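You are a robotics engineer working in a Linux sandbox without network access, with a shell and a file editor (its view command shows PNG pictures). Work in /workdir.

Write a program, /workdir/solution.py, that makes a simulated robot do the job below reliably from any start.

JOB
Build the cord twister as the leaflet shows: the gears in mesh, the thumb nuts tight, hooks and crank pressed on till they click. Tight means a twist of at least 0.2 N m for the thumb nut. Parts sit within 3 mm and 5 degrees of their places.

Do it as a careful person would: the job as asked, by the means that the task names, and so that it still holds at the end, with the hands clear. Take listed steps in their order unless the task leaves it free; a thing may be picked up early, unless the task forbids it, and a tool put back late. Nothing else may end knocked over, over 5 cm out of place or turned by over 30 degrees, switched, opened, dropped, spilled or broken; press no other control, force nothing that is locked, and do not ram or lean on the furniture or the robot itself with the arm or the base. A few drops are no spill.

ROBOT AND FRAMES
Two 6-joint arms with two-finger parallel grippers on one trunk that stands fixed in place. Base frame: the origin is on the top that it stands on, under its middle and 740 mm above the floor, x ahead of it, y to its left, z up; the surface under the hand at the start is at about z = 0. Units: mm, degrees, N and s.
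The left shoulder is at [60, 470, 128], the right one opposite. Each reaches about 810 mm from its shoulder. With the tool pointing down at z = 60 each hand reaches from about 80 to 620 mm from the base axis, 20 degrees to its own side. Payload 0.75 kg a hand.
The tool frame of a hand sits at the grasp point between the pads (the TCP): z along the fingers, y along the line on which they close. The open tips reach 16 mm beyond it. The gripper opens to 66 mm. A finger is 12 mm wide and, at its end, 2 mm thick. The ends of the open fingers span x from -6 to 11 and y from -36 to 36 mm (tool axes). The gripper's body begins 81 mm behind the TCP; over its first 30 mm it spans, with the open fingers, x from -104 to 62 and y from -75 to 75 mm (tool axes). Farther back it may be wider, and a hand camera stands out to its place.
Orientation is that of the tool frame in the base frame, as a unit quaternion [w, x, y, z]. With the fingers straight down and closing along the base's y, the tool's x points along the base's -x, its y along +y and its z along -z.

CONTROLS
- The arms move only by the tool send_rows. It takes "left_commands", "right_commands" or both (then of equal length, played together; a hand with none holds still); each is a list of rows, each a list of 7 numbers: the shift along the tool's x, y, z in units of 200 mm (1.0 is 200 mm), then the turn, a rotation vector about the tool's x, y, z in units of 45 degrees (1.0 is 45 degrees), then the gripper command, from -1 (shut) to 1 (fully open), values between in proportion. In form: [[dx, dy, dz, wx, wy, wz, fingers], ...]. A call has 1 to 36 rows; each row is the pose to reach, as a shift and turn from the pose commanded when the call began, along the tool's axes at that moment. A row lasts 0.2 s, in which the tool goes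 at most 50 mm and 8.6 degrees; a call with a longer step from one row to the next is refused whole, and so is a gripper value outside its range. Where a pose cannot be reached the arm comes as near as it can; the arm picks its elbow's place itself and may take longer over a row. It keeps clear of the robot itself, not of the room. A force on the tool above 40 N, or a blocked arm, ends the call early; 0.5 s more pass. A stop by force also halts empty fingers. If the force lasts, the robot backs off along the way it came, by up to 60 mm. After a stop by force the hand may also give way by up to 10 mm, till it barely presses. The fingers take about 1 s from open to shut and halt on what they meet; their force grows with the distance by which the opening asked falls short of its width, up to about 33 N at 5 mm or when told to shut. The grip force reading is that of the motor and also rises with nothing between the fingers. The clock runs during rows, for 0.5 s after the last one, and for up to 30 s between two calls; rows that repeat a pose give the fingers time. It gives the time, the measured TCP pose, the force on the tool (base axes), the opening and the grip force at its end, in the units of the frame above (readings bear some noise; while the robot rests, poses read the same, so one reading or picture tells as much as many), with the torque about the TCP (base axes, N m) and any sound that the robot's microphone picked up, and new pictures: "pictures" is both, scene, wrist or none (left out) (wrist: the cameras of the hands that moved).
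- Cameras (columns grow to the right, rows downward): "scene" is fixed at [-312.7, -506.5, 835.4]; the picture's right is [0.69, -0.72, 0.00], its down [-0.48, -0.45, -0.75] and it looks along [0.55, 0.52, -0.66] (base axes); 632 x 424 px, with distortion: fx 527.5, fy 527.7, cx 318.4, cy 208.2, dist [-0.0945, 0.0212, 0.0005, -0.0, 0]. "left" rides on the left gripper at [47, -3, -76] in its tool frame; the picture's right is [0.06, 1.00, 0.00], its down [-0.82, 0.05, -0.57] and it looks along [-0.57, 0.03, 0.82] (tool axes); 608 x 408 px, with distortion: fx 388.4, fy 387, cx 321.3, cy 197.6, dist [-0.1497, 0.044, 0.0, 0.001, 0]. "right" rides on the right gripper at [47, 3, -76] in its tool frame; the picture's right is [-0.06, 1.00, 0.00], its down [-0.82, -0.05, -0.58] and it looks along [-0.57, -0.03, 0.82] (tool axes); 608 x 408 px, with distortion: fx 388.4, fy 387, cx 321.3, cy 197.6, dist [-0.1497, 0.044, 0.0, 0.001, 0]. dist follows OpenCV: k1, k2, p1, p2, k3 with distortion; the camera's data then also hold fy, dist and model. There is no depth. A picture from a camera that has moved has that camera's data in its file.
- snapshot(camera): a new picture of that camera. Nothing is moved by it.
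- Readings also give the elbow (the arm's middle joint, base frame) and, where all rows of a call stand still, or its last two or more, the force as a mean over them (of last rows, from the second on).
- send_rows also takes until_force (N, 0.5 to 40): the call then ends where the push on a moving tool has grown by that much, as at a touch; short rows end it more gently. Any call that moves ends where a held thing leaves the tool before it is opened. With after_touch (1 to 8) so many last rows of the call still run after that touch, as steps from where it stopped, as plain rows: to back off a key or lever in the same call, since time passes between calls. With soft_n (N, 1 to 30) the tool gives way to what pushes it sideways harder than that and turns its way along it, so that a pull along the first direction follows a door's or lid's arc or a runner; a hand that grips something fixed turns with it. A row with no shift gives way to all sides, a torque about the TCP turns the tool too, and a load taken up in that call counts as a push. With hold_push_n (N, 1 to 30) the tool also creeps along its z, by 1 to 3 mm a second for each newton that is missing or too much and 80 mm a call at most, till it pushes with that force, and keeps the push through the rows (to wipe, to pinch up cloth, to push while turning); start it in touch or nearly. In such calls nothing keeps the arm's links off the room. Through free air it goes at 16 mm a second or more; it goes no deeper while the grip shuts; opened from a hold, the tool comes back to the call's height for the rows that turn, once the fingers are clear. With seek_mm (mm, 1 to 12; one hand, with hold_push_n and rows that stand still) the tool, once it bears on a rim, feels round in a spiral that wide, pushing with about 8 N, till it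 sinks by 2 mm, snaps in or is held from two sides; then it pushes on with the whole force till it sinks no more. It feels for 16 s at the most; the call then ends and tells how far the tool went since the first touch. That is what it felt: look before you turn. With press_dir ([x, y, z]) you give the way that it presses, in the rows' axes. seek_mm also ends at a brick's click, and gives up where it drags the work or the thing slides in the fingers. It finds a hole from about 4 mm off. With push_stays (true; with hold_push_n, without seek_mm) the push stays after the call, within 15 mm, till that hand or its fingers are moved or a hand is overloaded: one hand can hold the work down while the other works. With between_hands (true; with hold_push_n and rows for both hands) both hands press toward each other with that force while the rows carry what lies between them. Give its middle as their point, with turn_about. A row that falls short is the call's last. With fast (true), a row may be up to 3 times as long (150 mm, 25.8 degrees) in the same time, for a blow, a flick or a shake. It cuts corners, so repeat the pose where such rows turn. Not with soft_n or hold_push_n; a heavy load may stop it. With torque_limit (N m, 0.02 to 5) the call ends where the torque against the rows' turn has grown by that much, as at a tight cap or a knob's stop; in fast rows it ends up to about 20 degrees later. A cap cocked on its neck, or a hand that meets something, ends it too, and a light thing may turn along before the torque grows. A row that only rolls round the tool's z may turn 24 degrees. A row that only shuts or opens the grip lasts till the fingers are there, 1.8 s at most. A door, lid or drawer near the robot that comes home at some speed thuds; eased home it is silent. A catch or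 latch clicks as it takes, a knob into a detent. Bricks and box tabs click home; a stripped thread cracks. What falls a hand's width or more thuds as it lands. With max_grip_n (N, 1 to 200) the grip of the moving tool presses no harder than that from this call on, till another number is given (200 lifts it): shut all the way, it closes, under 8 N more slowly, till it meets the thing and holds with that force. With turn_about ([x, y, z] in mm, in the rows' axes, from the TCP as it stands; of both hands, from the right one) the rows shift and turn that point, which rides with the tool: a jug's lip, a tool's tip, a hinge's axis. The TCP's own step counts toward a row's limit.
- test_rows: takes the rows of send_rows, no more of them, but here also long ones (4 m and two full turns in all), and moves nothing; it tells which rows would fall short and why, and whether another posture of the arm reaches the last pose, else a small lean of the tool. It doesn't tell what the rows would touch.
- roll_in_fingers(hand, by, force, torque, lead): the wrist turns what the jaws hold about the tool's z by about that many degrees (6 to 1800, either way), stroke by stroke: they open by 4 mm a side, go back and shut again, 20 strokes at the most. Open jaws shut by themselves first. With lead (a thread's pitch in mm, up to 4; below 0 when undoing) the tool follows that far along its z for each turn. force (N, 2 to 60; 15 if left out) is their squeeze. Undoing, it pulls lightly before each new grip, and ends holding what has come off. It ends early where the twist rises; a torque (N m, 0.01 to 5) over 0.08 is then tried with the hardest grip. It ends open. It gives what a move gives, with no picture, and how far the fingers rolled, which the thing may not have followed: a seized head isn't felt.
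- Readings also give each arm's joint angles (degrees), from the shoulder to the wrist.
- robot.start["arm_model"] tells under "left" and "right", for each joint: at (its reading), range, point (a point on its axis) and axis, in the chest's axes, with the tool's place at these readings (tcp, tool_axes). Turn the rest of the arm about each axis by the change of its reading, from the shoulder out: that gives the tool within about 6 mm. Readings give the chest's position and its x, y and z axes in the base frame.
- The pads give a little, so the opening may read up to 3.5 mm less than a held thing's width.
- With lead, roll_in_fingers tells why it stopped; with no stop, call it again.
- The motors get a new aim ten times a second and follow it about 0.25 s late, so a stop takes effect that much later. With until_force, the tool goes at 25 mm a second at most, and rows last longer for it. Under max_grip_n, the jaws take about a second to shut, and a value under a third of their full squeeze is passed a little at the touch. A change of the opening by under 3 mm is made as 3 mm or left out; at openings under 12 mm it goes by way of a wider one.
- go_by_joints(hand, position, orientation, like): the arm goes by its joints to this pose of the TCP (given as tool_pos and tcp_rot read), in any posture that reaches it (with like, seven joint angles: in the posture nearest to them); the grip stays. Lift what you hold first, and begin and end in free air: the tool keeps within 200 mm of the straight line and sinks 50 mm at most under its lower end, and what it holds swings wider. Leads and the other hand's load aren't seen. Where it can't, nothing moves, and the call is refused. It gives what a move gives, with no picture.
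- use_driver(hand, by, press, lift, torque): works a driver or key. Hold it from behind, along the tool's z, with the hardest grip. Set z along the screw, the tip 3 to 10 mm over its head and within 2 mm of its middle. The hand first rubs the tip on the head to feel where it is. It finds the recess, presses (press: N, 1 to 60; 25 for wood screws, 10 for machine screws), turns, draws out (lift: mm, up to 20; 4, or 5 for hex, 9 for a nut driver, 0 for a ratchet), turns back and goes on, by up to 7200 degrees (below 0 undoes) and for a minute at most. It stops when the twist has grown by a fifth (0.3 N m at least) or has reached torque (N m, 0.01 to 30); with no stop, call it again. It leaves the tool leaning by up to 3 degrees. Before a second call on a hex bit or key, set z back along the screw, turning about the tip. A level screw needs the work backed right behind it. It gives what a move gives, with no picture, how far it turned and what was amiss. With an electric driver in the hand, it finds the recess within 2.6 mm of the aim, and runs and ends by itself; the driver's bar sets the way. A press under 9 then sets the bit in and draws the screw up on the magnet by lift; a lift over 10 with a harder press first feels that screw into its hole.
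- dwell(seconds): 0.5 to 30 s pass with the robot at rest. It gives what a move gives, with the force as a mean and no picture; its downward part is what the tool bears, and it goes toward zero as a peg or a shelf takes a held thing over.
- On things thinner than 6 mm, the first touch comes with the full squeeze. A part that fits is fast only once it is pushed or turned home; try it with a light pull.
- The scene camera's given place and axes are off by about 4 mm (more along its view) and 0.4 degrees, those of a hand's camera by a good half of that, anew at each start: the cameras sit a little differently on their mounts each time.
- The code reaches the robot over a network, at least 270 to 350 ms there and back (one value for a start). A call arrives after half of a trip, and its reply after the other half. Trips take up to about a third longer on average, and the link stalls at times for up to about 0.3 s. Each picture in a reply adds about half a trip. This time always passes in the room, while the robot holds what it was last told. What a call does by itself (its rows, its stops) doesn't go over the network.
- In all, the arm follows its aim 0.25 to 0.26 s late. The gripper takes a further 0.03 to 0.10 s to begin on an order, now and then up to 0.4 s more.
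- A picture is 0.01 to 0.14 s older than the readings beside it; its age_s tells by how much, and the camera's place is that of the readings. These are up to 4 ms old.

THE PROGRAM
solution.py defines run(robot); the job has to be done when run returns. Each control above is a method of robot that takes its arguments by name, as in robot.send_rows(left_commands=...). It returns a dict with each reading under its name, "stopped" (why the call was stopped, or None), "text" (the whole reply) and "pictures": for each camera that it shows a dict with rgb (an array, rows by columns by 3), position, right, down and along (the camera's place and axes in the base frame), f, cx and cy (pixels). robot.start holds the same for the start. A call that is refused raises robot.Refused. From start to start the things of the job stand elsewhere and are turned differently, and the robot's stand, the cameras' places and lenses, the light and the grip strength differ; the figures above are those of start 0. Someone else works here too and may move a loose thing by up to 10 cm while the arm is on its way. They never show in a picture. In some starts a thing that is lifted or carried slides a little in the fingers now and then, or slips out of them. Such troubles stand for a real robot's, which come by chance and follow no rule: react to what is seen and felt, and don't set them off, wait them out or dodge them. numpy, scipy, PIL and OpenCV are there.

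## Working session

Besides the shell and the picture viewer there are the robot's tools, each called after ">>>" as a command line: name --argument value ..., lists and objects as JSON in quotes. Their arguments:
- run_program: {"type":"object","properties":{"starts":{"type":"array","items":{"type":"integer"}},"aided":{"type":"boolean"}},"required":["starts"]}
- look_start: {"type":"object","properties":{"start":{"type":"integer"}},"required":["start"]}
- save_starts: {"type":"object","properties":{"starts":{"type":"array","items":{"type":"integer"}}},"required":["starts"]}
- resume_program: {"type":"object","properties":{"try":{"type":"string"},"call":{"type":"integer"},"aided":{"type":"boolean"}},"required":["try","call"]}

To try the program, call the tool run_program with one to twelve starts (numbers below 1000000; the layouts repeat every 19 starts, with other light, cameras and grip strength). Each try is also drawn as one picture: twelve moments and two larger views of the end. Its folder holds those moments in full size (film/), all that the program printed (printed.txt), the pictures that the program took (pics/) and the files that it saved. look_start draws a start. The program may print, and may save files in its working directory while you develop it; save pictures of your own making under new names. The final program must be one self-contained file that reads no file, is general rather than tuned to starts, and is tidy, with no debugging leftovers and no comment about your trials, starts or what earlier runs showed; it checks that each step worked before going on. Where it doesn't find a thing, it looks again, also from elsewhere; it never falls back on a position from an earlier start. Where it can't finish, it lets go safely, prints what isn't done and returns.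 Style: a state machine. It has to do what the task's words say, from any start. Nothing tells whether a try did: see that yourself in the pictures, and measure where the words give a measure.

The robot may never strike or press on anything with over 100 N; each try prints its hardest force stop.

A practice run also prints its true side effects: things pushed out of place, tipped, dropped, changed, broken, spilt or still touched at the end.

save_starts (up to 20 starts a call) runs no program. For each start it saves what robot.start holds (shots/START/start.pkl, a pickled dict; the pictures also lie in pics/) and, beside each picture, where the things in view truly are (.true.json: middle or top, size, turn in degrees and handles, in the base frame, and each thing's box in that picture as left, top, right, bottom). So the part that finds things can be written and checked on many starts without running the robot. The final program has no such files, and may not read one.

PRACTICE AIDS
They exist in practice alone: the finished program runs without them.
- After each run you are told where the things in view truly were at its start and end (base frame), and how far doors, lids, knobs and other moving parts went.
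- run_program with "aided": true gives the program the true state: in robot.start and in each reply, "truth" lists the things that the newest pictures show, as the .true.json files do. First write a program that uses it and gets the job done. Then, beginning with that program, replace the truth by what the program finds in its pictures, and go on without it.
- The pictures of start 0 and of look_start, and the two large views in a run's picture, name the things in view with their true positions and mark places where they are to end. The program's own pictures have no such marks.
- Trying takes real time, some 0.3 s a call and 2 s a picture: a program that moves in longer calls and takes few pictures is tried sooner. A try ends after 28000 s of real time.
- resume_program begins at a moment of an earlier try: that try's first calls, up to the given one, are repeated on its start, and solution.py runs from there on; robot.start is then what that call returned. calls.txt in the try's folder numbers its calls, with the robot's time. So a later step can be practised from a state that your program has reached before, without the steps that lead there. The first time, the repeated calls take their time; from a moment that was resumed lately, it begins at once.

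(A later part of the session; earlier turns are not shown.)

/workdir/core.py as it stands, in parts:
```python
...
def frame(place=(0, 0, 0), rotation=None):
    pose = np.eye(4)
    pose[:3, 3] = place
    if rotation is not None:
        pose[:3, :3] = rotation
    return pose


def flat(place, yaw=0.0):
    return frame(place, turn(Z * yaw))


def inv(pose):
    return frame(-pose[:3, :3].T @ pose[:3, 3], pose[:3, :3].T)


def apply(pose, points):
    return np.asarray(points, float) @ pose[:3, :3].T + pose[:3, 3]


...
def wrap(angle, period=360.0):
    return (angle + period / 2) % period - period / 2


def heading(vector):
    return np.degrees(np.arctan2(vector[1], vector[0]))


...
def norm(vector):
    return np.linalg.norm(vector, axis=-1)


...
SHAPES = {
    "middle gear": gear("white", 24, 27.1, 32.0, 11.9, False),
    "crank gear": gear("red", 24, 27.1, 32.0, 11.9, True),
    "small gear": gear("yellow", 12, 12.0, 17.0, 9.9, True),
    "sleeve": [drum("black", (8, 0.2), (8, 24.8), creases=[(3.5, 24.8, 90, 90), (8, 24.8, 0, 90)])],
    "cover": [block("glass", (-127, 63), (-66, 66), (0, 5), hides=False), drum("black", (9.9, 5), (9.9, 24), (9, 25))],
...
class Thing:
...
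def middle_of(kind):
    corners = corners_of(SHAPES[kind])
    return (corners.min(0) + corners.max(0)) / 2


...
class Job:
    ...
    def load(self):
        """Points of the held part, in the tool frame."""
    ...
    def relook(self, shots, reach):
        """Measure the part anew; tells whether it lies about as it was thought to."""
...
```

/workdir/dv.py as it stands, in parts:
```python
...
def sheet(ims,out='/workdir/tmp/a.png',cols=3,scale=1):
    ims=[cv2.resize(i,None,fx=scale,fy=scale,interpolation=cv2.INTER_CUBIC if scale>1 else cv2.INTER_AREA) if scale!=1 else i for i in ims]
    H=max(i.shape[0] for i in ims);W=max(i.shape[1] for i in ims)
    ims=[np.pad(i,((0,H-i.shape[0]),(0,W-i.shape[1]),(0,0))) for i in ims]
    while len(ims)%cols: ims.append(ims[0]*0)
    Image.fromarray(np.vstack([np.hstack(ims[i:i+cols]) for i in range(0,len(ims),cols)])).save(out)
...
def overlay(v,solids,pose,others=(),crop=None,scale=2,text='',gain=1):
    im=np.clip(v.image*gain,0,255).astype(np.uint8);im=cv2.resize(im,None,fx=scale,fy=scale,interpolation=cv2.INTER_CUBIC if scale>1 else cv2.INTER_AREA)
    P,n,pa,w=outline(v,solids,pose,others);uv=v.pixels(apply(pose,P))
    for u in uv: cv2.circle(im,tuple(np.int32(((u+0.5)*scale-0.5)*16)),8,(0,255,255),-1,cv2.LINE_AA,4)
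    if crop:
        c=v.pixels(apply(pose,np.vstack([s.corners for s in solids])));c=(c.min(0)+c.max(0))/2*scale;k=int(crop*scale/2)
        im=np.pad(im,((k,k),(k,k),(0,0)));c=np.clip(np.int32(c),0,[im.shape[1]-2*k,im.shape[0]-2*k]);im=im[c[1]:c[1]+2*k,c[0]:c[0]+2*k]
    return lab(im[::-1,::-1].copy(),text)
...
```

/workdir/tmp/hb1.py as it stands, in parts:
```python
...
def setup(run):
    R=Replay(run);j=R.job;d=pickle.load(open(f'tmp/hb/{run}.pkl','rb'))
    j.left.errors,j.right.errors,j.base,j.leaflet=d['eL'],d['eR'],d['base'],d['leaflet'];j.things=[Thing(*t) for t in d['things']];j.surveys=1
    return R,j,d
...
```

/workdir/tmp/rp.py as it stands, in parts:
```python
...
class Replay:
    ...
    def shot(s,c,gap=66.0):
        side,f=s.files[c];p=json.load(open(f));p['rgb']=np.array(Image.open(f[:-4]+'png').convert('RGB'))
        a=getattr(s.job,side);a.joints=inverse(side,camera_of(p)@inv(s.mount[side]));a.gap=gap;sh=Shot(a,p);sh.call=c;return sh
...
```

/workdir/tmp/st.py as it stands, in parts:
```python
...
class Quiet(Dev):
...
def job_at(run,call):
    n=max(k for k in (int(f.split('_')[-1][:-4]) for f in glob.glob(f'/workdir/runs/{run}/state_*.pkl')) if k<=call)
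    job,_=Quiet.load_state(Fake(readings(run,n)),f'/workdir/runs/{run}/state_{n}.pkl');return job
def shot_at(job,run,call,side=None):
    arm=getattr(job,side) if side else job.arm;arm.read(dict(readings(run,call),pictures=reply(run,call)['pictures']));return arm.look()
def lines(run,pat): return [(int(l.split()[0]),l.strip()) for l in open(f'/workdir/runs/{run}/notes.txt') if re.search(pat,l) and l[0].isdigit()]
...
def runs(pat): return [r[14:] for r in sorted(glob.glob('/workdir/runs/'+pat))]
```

```bash
cd /workdir && export PYTHONPATH=$PYTHONPATH:.:tmp && cat > tmp/hb4.py <<'EOF'
from hb1 import *
rows=pickle.load(open('tmp/hb3.pkl','rb'));ims=[]
def ov(sh,pose,text):
    k=int(62*388/norm(sh.eye-apply(pose,(0,0,20))));return cv2.resize(overlay(sh,SHAPES['hook'],pose,crop=k,scale=3,text=''),(200,200),interpolation=cv2.INTER_AREA)
for r in [r for r in rows if (r[0],r[1])==('92',604)]+[r for r in rows if r[-1]>4][:11]:
    run='038_start'+r[0];c=r[1];c0=[k for k,x in lines(run,' LOCATE ') if k<=c][-1];j=job_at(run,c0);sh=shot_at(j,run,c)
    def go():
        try: j.relook([sh],10)
        except Trouble: pass
        return Quiet.notes[-1][2]
    t=go();j.part.pose=flat(t.middle+(3,-3,0),172)@frame(-t.middle)@t.pose;u=go()
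    ims+=[lab(ov(sh,t.pose,''),'%s %d %.2f'%(r[0],c,t.score)),lab(ov(sh,u.pose,''),'rev %.2f'%u.score)]
for run,T,C,dt in pickle.load(open('tmp/hb_new.pkl','rb')):
    for c,yaw in T:
        b=max([x for x in C if norm((x['mid']-c)[:2])<22],key=lambda x:x['score'])
        if abs(wrap(heading(b['pose'][:,2])-yaw+90))>25:
            R,j,d=setup(run);ims+=[lab(ov(R.shot(k),b['pose'],''),'far %s %.2f'%(run[9:],b['score'])) for k in b['calls'][:2]]
    for x in C:
        if x['score']>0.465 and len(T)==3 and all(norm((x['mid']-c)[:2])>35 for c,_ in T):
            R,j,d=setup(run);ims.append(lab(ov(R.shot(x['calls'][0]),x['pose'],''),'false %s %.2f'%(run[9:],x['score'])))
sheet(ims,cols=6)
EOF
python3 tmp/hb4.py
```

```text
(no output)
```

View /workdir/tmp/a.png

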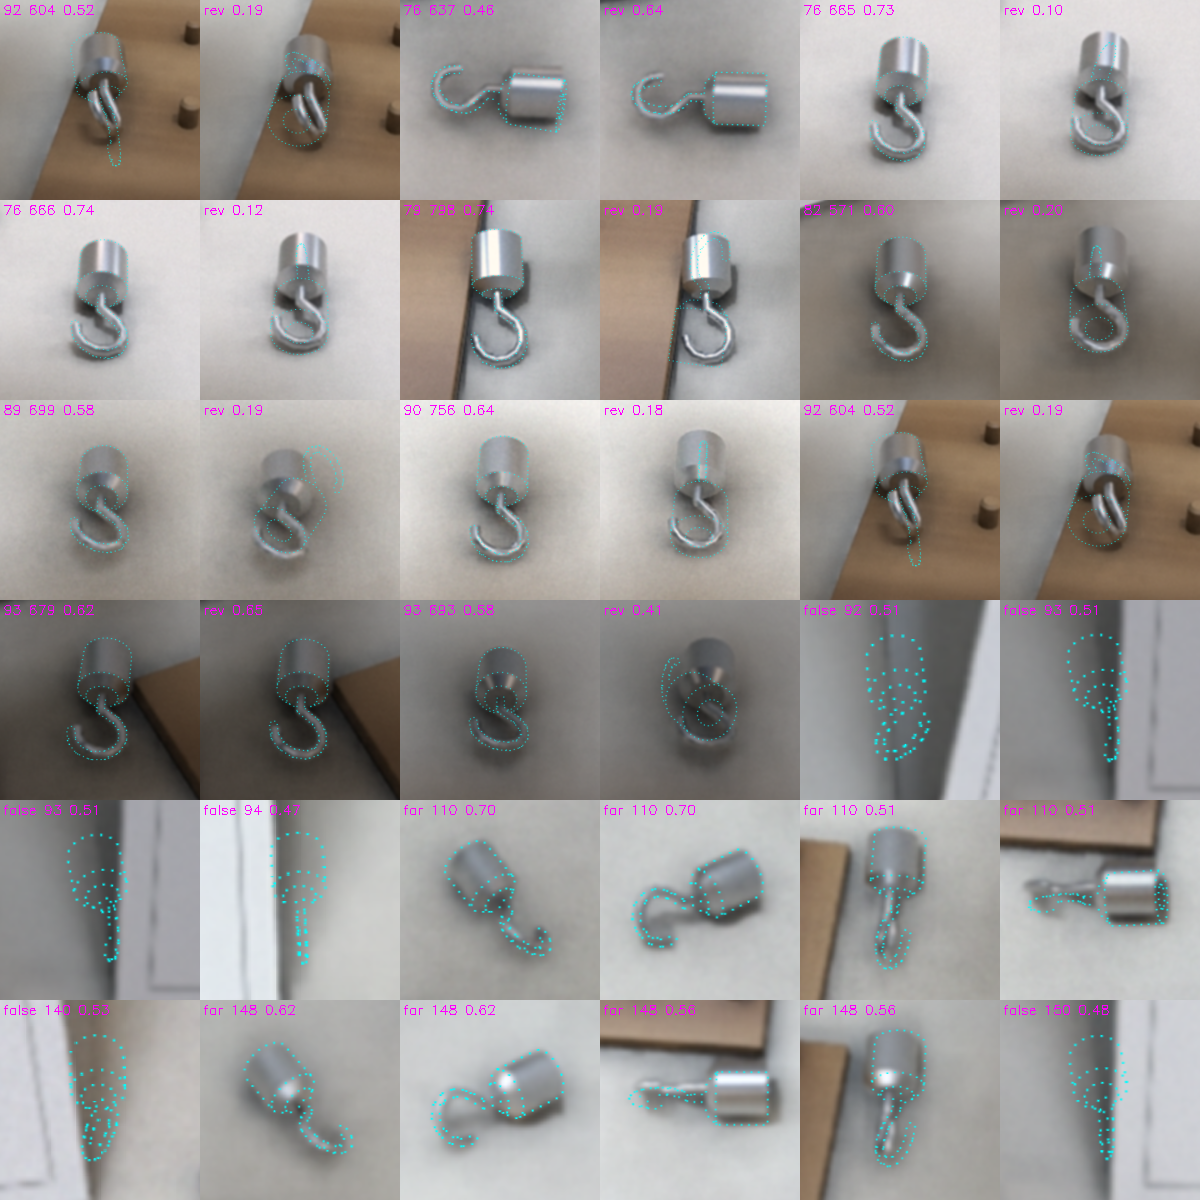

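```bash
cd /workdir && export PYTHONPATH=$PYTHONPATH:.:tmp && cat > tmp/hb5.py <<'EOF'
from hb1 import *
tr=[];fa=[]
for tag in ('old','new'):
  for run,T,C,dt in pickle.load(open(f'tmp/hb_{tag}.pkl','rb')):
    d=pickle.load(open(f'tmp/hb/{run}.pkl','rb'));L=inv(d['leaflet'])
    if tag=='new':
        for k,p in d['things']+[('hook',frame(c-middle_of('hook'))) for c,_ in T]:
            r=apply(L,Thing(k,p).middle)
            if r[0]>-32 and abs(r[1])<275: tr.append((int(run[9:])%19,k,int(r[0]),int(r[1])))
    for x in C:
        if x['score']>0.38 and len(T)==3 and all(norm((x['mid']-c)[:2])>35 for c,_ in T): fa.append((tag[0],round(float(x['score']),2),*np.int32(apply(L,x['mid'])[:2]).tolist()))
print(sorted(tr));print(sorted(f[1:] for f in fa if f[0]=='n'));print(sorted(f[1:] for f in fa if f[0]=='o'))
print(collections.Counter(k for run in runs('038*')+runs('039*')+runs('04[01]*') for k,_ in pickle.load(open(f'tmp/hb/{run}.pkl','rb'))['things']))
EOF
python3 tmp/hb5.py | tr -d "' "
```

```text
[(1,hook,-23,-222),(1,hook,-17,-222),(4,hook,7,-257),(4,hook,7,-257),(4,hook,13,-257),(4,hook,13,-257),(5,nut,-23,132),(5,smallgear,-12,263),(5,smallgear,7,263),(7,hook,-14,-256),(7,hook,-7,-251),(7,hook,-1,-256),(7,sleeve,-30,261),(7,sleeve,-25,166),(7,sleeve,-24,257),(7,sleeve,-11,257),(12,sleeve,33,252),(12,sleeve,39,252),(17,hook,-28,-260),(17,hook,-15,-262),(17,hook,-15,-262),(17,smallgear,-30,203),(18,hook,-29,-258),(18,hook,-22,-254),(18,hook,-22,-254)]
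[(0.38,-7,-164),(0.4,14,-629),(0.4,72,223),(0.4,99,-223),(0.41,-4,-173),(0.41,-3,-169),(0.41,53,214),(0.41,96,202),(0.41,145,212),(0.41,153,215),(0.42,-6,-128),(0.43,122,201),(0.45,-10,-162),(0.45,-8,-165),(0.45,-7,-146),(0.45,124,201),(0.46,49,211),(0.47,49,-220),(0.48,49,214),(0.51,38,217),(0.51,38,217),(0.51,92,215),(0.53,29,-212)]
[(0.38,-7,-164),(0.38,35,217),(0.38,63,207),(0.38,101,213),(0.4,28,218),(0.4,51,212),(0.4,56,221),(0.4,72,223),(0.4,99,-223),(0.41,-234,-493),(0.41,61,212),(0.41,96,202),(0.42,-6,-128),(0.42,45,215),(0.43,122,201),(0.44,-7,-146),(0.44,34,217),(0.45,-8,-165),(0.45,124,201),(0.46,147,228),(0.47,49,-220),(0.51,38,217),(0.52,51,218),(0.53,29,-212)]
Counter({sleeve:144,nut:144,smallgear:144,cover:48,pegboard:48,crankgear:48,crank:48,middlegear:48,roll:36})
```

```bash
cd /workdir; ls; wc -l src/*.py solution.py; diff -r src tmp/src_041
```

```text
__pycache__
build.py
core.py
dev
devlib.py
dv.py
pics
runs
shots
solution.py
src
start0
tmp
vis0.py
   137 src/a_geometry.py
   323 src/b_vision.py
   110 src/c_shapes.py
   228 src/d_arm.py
   296 src/e_things.py
   187 src/f_plan.py
   766 src/g_job.py
  2017 solution.py
  4064 total
diff -r src/e_things.py tmp/src_041/e_things.py
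30c30
<     "hook": Look("steel", 6, 8, 0.2, lying(Z * 12, 8) + lying(Z * 12, 8.7, tilt=104) + lying(Z * 28, 8), 0.38, 0.4),
---
>     "hook": Look("steel", 6, 8, 0.2, lying((0, 0, 12), 8) + lying((0, 0, 12), 8.7, tilt=104), 0.38, 0.4),
115,125d114
< def grain(pose, views):
<     """How much the light varies along the body of a hook at this pose. A real one is smooth."""
<     spreads = [0.0]
<     for view in views:
<         side = heading(apply(inv(pose), view.eye))
<         lines = [[8 * towards(side + angle) + Z * z for z in range(3, 13)] for angle in range(-45, 46, 15)]
<         pixels = view.pixels(apply(pose, lines))
<         spreads += list(lightness(view.colours(pixels)).std(1)[view.clear(pixels).all(1)])
<     return np.median(spreads)
< 
< 
135c124
<         if sheen(bodies[0], views) < 0.15:
---
>         if sheen(bodies[0], views) < 0.3:
167,168c156
<     support = sum(fit.support * fit.count for fit in fits) / (sum(fit.count for fit in fits) + 1)
<     return support / max(1, grain(thing.pose, views) / 0.05) if thing.kind == "hook" else support
---
>     return sum(fit.support * fit.count for fit in fits) / (sum(fit.count for fit in fits) + 1)
213,217c201
<     def possible(place):
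<         in_reach = min(norm((place - shoulder)[:2]) for shoulder in SHOULDER.values()) < 680
<         return where(place) and in_reach and norm(place) > 64 and room.above(place[None], room.tight) > -20
< 
<     found, aside, room = [], [covered(view, fixed) for view in views], Room(fixed)
---
>     found, aside = [], [covered(view, fixed) for view in views]
225c209,211
<         for place in itertools.islice(filter(possible, patches(views, look, aside, floor)), 8 + 2 * wanted[kind]):
---
>         places = [place for place in patches(views, look, aside, floor) if where(place) and norm(place) > 64
>                   and min(norm((place - shoulder)[:2]) for shoulder in SHOULDER.values()) < 680]
>         for place in places[:8 + 2 * wanted[kind]]:
diff -r src/g_job.py tmp/src_041/g_job.py
21d20
< LIKENESSES["hook"] = [np.eye(4), frame(Z * 41.8, turn(X * 180))]
```

```bash
cd /workdir; cat src/e_things.py
```

```text
# ---------------------------------------------------------------------------
# Finding things
# ---------------------------------------------------------------------------


def standing(period=1.0, step=1.0):
    return [flat((0, 0, 0), yaw) for yaw in np.arange(0, period, step)]


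def lying(anchor, height, rolls=(0,), step=15, tilt=90):
    """Poses of a part on its side that has its point anchor so high over the origin."""
    return [flat(Z * height, yaw) @ frame(rotation=turn(Y * tilt)) @ flat((0, 0, 0), roll) @ frame(-np.array(anchor))
            for yaw in range(0, 360, step) for roll in rolls]


# How a kind of thing is given away by a patch of a tint (its size, height and fill), the poses in which it may
# rest about that patch, and how much of its outline has to be seen from far and from near.
Look = collections.namedtuple("Look", "tint size height fill poses far near", defaults=(None, None, None))
LOOKS = {
    "peg board": Look("wood", 40, 8, 0.3, standing(360, 4), 0.55),
    "roll": Look("wood", 12, 40, 0.45, standing(), 0.4),
    "cover": Look("knob", 5, 15, 0.35, standing(360, 3), 0.6, 0.55),
    "crank gear": Look("red", 14, 9, 0.5, standing(15, 3.75), 0.55, 0.55),
    "crank": Look("red", 4, 9, 0.3, lying((29.9, 0, 35), 8.5, (90, -90), 10), 0.5, 0.5),
    "small gear": Look("yellow", 7, 9, 0.35, standing(30, 7.5), 0.55, 0.55),
    "nut": Look("yellow", 7, 8, 0.35, standing(), 0.67, 0.58),
    "sleeve": Look("dark", 5, 12, 0.35, standing(), 0.68, 0.52),
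    "middle gear": Look("busy", 20, 8, 0.1, standing(15, 3.75), 0.43, 0.45),
    "hook": Look("steel", 6, 8, 0.2, lying(Z * 12, 8) + lying(Z * 12, 8.7, tilt=104) + lying(Z * 28, 8), 0.38, 0.4),
}
FALLEN = {"crank gear": lying((0, 0, 8), 24, (7.5,), 10, 131), "small gear": lying((0, 0, 10), 14.5, (15,), tilt=112),
          "sleeve": lying((0, 0, 12.5), 8)[:12], "hook": standing(),
          "nut": lying((0, 0, 8.5), 12) + lying((0, 0, 13), 0, step=360, tilt=180)}
TABLE = np.stack(np.meshgrid(np.arange(-40, 680, 2.0), np.arange(-440, 700, 2.0), [0.0], indexing="ij"), -1)[:, :, 0]


class Thing:
    def __init__(self, kind, pose, score=0.0):
        self.kind, self.pose, self.score = kind, pose, score

    @property
    def solids(self):
        return [solid.moved(self.pose) for solid in SHAPES[self.kind]]

    @property
    def middle(self):
        return apply(self.pose, middle_of(self.kind))


def corners_of(solids):
    return np.vstack([solid.corners for solid in solids])


def middle_of(kind):
    corners = corners_of(SHAPES[kind])
    return (corners.min(0) + corners.max(0)) / 2


def spread_of(pose, doubts, about=(0, 0, 0)):
    """Doubts along and about outer axes through a point of a thing, as a covariance in the thing's own axes."""
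    axes = np.kron(np.eye(2), pose[:3, :3].T)
    axes[:3, 3:] = np.radians(np.cross(about, pose[:3, :3]).T)
    return axes @ np.diag(np.array(doubts, float) ** 2) @ axes.T


def patches(views, look, aside=None, floor=0.0):
    """The places at which the views agree on a patch of the tint, the strongest first."""
    places, amount, seen = TABLE + Z * (floor + look.height), np.zeros(TABLE.shape[:2], np.float32), 0.0
    for index, view in enumerate(views):
        pixels = view.pixels(places)
        weight = view.clear(pixels) * np.float32(np.clip((520 - norm(places - view.eye)) / 200, 0, 1))
        if aside:
            weight *= ~view.lookup(aside[index], pixels)
        amount, seen = amount + weight * view.lookup(tint(view, look.tint), pixels), seen + weight
    share = amount / np.maximum(seen, 0.1)
    amount = cv2.GaussianBlur(share, (0, 0), look.size / 2)
    if look.tint == "steel":
        amount -= 1.5 * cv2.GaussianBlur(share, (0, 0), 2 * look.size)
    peaks = (amount == cv2.dilate(amount, np.ones((9, 9)))) & (amount > look.fill)
    found = []
    for place in TABLE[peaks][np.argsort(-amount[peaks])] + Z * floor:
        if all(norm(place - other) > max(10, look.size) for other in found):
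            found.append(place)
    return found


def best_views(views, points, count, aside=None):
    """The views that show some points best."""
    ranked = []
    for index, view in enumerate(views):
        pixels = view.pixels(points)
        shown = (view.clear(pixels) & ~view.lookup(aside[index], pixels) if aside else view.clear(pixels)).mean()
        distance = norm(points.mean(0) - view.eye)
        if shown > 0.45 and distance < 500:
            ranked.append((shown ** 3 / (distance + 100), view))
    return [view for _, view in sorted(ranked, key=lambda entry: -entry[0])[:count]]


def varied(poses, count):
    """The first so many poses, and after them the first that points in each other direction."""
    chosen = poses[:count]
    for pose in poses[count:]:
        if all(pose[:3, 2] @ other[:3, 2] < 0.5 for other in chosen):
            chosen.append(pose)
    return chosen


def sheen(pose, views):
    """How much of the body of a hook at this pose looks like steel."""
    shown = [tint(view, "steel")[view.covered([HOOK_BODY[0].moved(pose)]) & (view.hidden == 0)] for view in views]
    return sum(map(np.sum, shown)) / (sum(map(len, shown)) + 150)


def grain(pose, views):
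    """How much the light varies along the body of a hook at this pose. A real one is smooth."""
    spreads = [0.0]
    for view in views:
        side = heading(apply(inv(pose), view.eye))
        lines = [[8 * towards(side + angle) + Z * z for z in range(3, 13)] for angle in range(-45, 46, 15)]
        pixels = view.pixels(apply(pose, lines))
        spreads += list(lightness(view.colours(pixels)).std(1)[view.clear(pixels).all(1)])
    return np.median(spreads)


def search(kind, views, poses, reach, spread, tries, others=(), axes=(X, Y)):
    """The best fit of a thing from some poses, each slid by up to reach mm. A hook's body is found before its loop."""

    def fits(solids, starts):
        return [Fit(views, solids, start, spread(start), (5, 3, 2), others) for start in starts]

    if kind == "hook":
        bodies = fits(HOOK_BODY, varied(scan(views, HOOK_BODY, poses, reach, others, axes), tries))
        bodies = varied([fit.pose for fit in sorted(bodies, key=lambda fit: -fit.merit)], tries // 2 + 1)
        if sheen(bodies[0], views) < 0.15:
            return fits(SHAPES[kind], bodies[:1])[0]
        rolls = [body @ flat((0, 0, 0), roll) for body in bodies for roll in range(0, 360, 20)]
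        pose = best_of(fits(SHAPES[kind], varied(scan(views, SHAPES[kind], rolls, 1.5, others, axes), tries))).pose
        across = unit(np.cross(pose[:3, 2], Z) if axes[1] is Y else axes[1])
        poses, reach = [nudged(pose, np.r_[0, 0, 0, across * angle]) for angle in range(-9, 10, 3)], 2.5
    return best_of(fits(SHAPES[kind], varied(scan(views, SHAPES[kind], poses, reach, others, axes), tries)))


def identify(kind, views, poses, reach, others=()):
    """The thing of this kind that best explains the views, from some poses slid by up to reach mm."""

    def spread(pose):
        lean = 0.5 if plumb(pose) else 6
        return spread_of(pose, (3, 3, 1.5, lean, lean, 5), HOLDS[kind].point if kind in HOLDS else (0, 0, 0))

    thing = Thing(kind, search(kind, views, poses, reach, spread, 3 if kind == "hook" else 1, others).pose)
    thing.score = support_of(thing, views, others)
    return thing


def refitted(thing, view, others):
    """The thing as one more view has it, if it has hardly turned."""
    pose = scan([view], SHAPES[thing.kind], [thing.pose], 5, others, view.camera[:3, :2].T)[0]
    lean = 0.5 if plumb(thing.pose) else 2
    spread = spread_of(pose, (2, 2, 2, lean, lean, 2), HOLDS[thing.kind].point)
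    return Thing(thing.kind, Fit([view], SHAPES[thing.kind], pose, spread, (5, 3, 2), others).pose)


def support_of(thing, views, others):
    """How much of a thing's outline is seen; the views that show most of it count most."""
    fits = [Fit([view], SHAPES[thing.kind], thing.pose, (1, 1, 1, 0.5, 0.5, 0.5), (3, 2), others) for view in views]
    support = sum(fit.support * fit.count for fit in fits) / (sum(fit.count for fit in fits) + 1)
    return support / max(1, grain(thing.pose, views) / 0.05) if thing.kind == "hook" else support


def fit_held(shot, kind, in_hand):
    """The fit of a part between the fingers, which may have slid or turned there."""
    pad, expected = pad_of(kind), shot.tool @ in_hand

    def spread(pose, slide=2.0):
        hold = inv(shot.tool) @ pose
        doubts = spread_of(hold, (slide, 0.4, slide, 1, 2 + slide, 1), apply(inv(hold), pad))
        return doubts + np.diag([0, 0, 0, 0, 0, 6 if kind == "hook" else 2]) ** 2

    fit = Fit([shot], SHAPES[kind], expected, spread(expected, 1.0), (8, 5, 3, 2))
    settled = fit.support > 0.72 and norm(fit.step[:3]) < 1.5 and norm(fit.step[3:5]) < 3
    for outs, angles in (((-3, 0, 3, 6), range(-20, 21, 4)), (range(-8, 13, 4), range(-44, 45, 4))):
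        if not settled:
            slides = [shot.tool @ frame(pad + Z * out, turn(Y * angle)) @ frame(-pad) @ in_hand
                      for out in outs for angle in angles]
            other = search(kind, [shot], slides, 6, spread, 6, axes=(shot.tool[:3, 0], 0.1 * shot.tool[:3, 1]))
            fit = other if other.merit > 1.1 * fit.merit + 2 else fit
            settled = fit.support > 0.55
    return fit


def clutter(place, views, explained):
    """The share of unexplained detail round a place."""
    around, rough = np.vstack([place + ring(radius, 0, 64) for radius in (28, 32, 36, 40)]), []
    for view in views:
        pixels, known = view.pixels(around), cv2.dilate(np.uint8(view.covered(explained)), np.ones((9, 9)))
        free = view.clear(pixels) & (view.lookup(known, pixels) == 0)
        rough += list(view.lookup(tint(view, "rough"), pixels)[free])
    return sum(rough) / (len(rough) + 1)


def find_things(views, wanted, fixed, known, doubt, where, fallen, floor=0.0):
    """Find so many things of each kind on a floor, the doubted ones last. What is fixed or known is left aside."""

    def covered(view, solids):
        return view.covered([solid for solid in solids if solid.corners[:, 2].max() > floor + 1])

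    def set_aside(thing):
        solids = {"peg board": [], "cover": thing.solids[1:]}.get(thing.kind, thing.solids)
        for view, mask in zip(views, aside):
            mask |= cv2.dilate(np.uint8(covered(view, solids)), np.ones((5, 5))) > 0

    def possible(place):
        in_reach = min(norm((place - shoulder)[:2]) for shoulder in SHOULDER.values()) < 680
        return where(place) and in_reach and norm(place) > 64 and room.above(place[None], room.tight) > -20

    found, aside, room = [], [covered(view, fixed) for view in views], Room(fixed)
    for thing in known:
        set_aside(thing)
    for kind, look in LOOKS.items():
        if not wanted.get(kind):
            continue
        boards = [thing for thing in (*known, *found) if thing.kind == "peg board"]
        candidates = []
        for place in itertools.islice(filter(possible, patches(views, look, aside, floor)), 8 + 2 * wanted[kind]):
            poses = [shifted(pose, place) for pose in look.poses + FALLEN.get(kind, []) * fallen]
            near = [board for board in boards if np.all(abs(apply(inv(board.pose), place)[:2]) < (125, 55))]
            if any(np.all(abs(apply(inv(board.pose), place)[:2]) < (104, 34)) for board in near) and kind != "roll":
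                poses += [shifted(pose, Z * 8) for pose in poses]
            chosen = best_views(views, place + ring(2 * look.size, look.height), 3, aside)
            if chosen:
                others = [solid for other in (*known, *found) for solid in other.solids
                          if other in near or kind == "hook" and norm(other.middle - place) < 180]
                thing = identify(kind, chosen, poses, 6 + 0.6 * look.size, others)
                if kind == "hook":
                    thing.score *= min(1, sheen(thing.pose, chosen) / 0.6)
                    thing.score *= 1 - 1.5 * clutter(thing.middle, chosen, [*fixed, *others])
                candidates.append(thing)
        count = 0
        for thing in sorted(candidates, key=lambda thing: 0.15 * doubt(thing) - thing.score):
            rivals = [other for other in (*known, *found)
                      if other.kind == kind or other.kind not in ("peg board", "cover")]
            if count < wanted[kind] and thing.score > look.far and all(
                    norm(thing.middle - other.middle) > 18 for other in rivals):
                found.append(thing)
                set_aside(thing)
                count += 1
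        for view in views:
            view.slopes.clear()
    return found


def find_base(view):
    """The fit of the bare base, from the pattern of its brass washers, or None."""
    green, pins = tint(view, "green"), np.array([(*pin, 0) for pin in (MIDDLE_PIN, CRANK_PIN, *SMALL_PINS)])
    washers = np.array([place for place in patches([view], Look("yellow", 6, WASHER_TOP, 0.2))
                        if view.lookup(green, view.pixels(place + ring(15, PLATE_TOP))).mean() > 0.5])
    plate = np.array([(x, y, PLATE_TOP) for x in np.linspace(-95, 95, 9) for y in np.linspace(-60, 60, 7)])
    guesses = []
    for one, other in itertools.combinations(washers, 2):
        for first, second in itertools.permutations(pins, 2):
            if abs(norm(other - one) / norm(second - first) - 1) < 0.2:
                yaw = heading(other - one) - heading(second - first)
                pose = flat((one + other) / 2, yaw) @ frame(-(first + second) / 2)
                misses = norm(apply(pose, pins)[:, None] - washers).min(0)
                pixels = view.pixels(apply(pose, plate))
                greens = view.lookup(green, pixels)[view.clear(pixels)]
                guesses.append((np.maximum(0, 1 - misses / 12).sum() + 4 * greens.sum() / (len(greens) + 1), pose))
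    guesses.sort(key=lambda guess: -guess[0])
    fits = [Fit([view], BASE, pose, (15, 15, 20, 5, 5, 5), (24, 16, 10, 6, 3, 2)) for _, pose in guesses[:3]]
    fits = [fit for fit in fits if fit.support > 0.7 and fit.count > 80]
    return max(fits, key=lambda fit: fit.support) if fits else None


def find_leaflet(views, fixed):
    """The leaflet's pose: where the rims of its prints are green inside and not outside. None if it is not seen."""
    marks, signs = [], []
    for corners in LEAFLET_PRINTS:
        for start, end in zip(corners, np.roll(corners, -1, 0)):
            outwards = unit(end - start)[::-1] * (-1, 1)
            for share, sign in itertools.product((0.25, 0.75), (1, -1)):
                marks.append((0, *(start + (end - start) * share - 6 * sign * outwards)))
                signs.append(sign)
    marks = apply(LEAFLET_FACE, marks)
    places = np.stack(np.meshgrid(np.arange(420, 680, 6.0), np.arange(-200, 500, 6.0), [0.0]), -1).reshape(-1, 1, 3)
    greens = [(view, tint(view, "green") & ~view.covered(fixed)) for view in views if view.camera[0, 2] > 0.35][:6]
    best, best_score = None, 0.3
    for yaw in range(-18, 19, 3):
        points, amount, seen = places + apply(flat((0, 0, 0), yaw), marks), 0.0, 0.3
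        for view, green in greens:
            pixels = view.pixels(points)
            amount, seen = amount + view.lookup(green, pixels) * view.clear(pixels), seen + view.clear(pixels)
        score = np.broadcast_to(amount / seen, points.shape[:2]) @ signs / (len(signs) / 2)
        if score.max() > best_score:
            best, best_score = flat(places[score.argmax(), 0], yaw), score.max()
    return best
```

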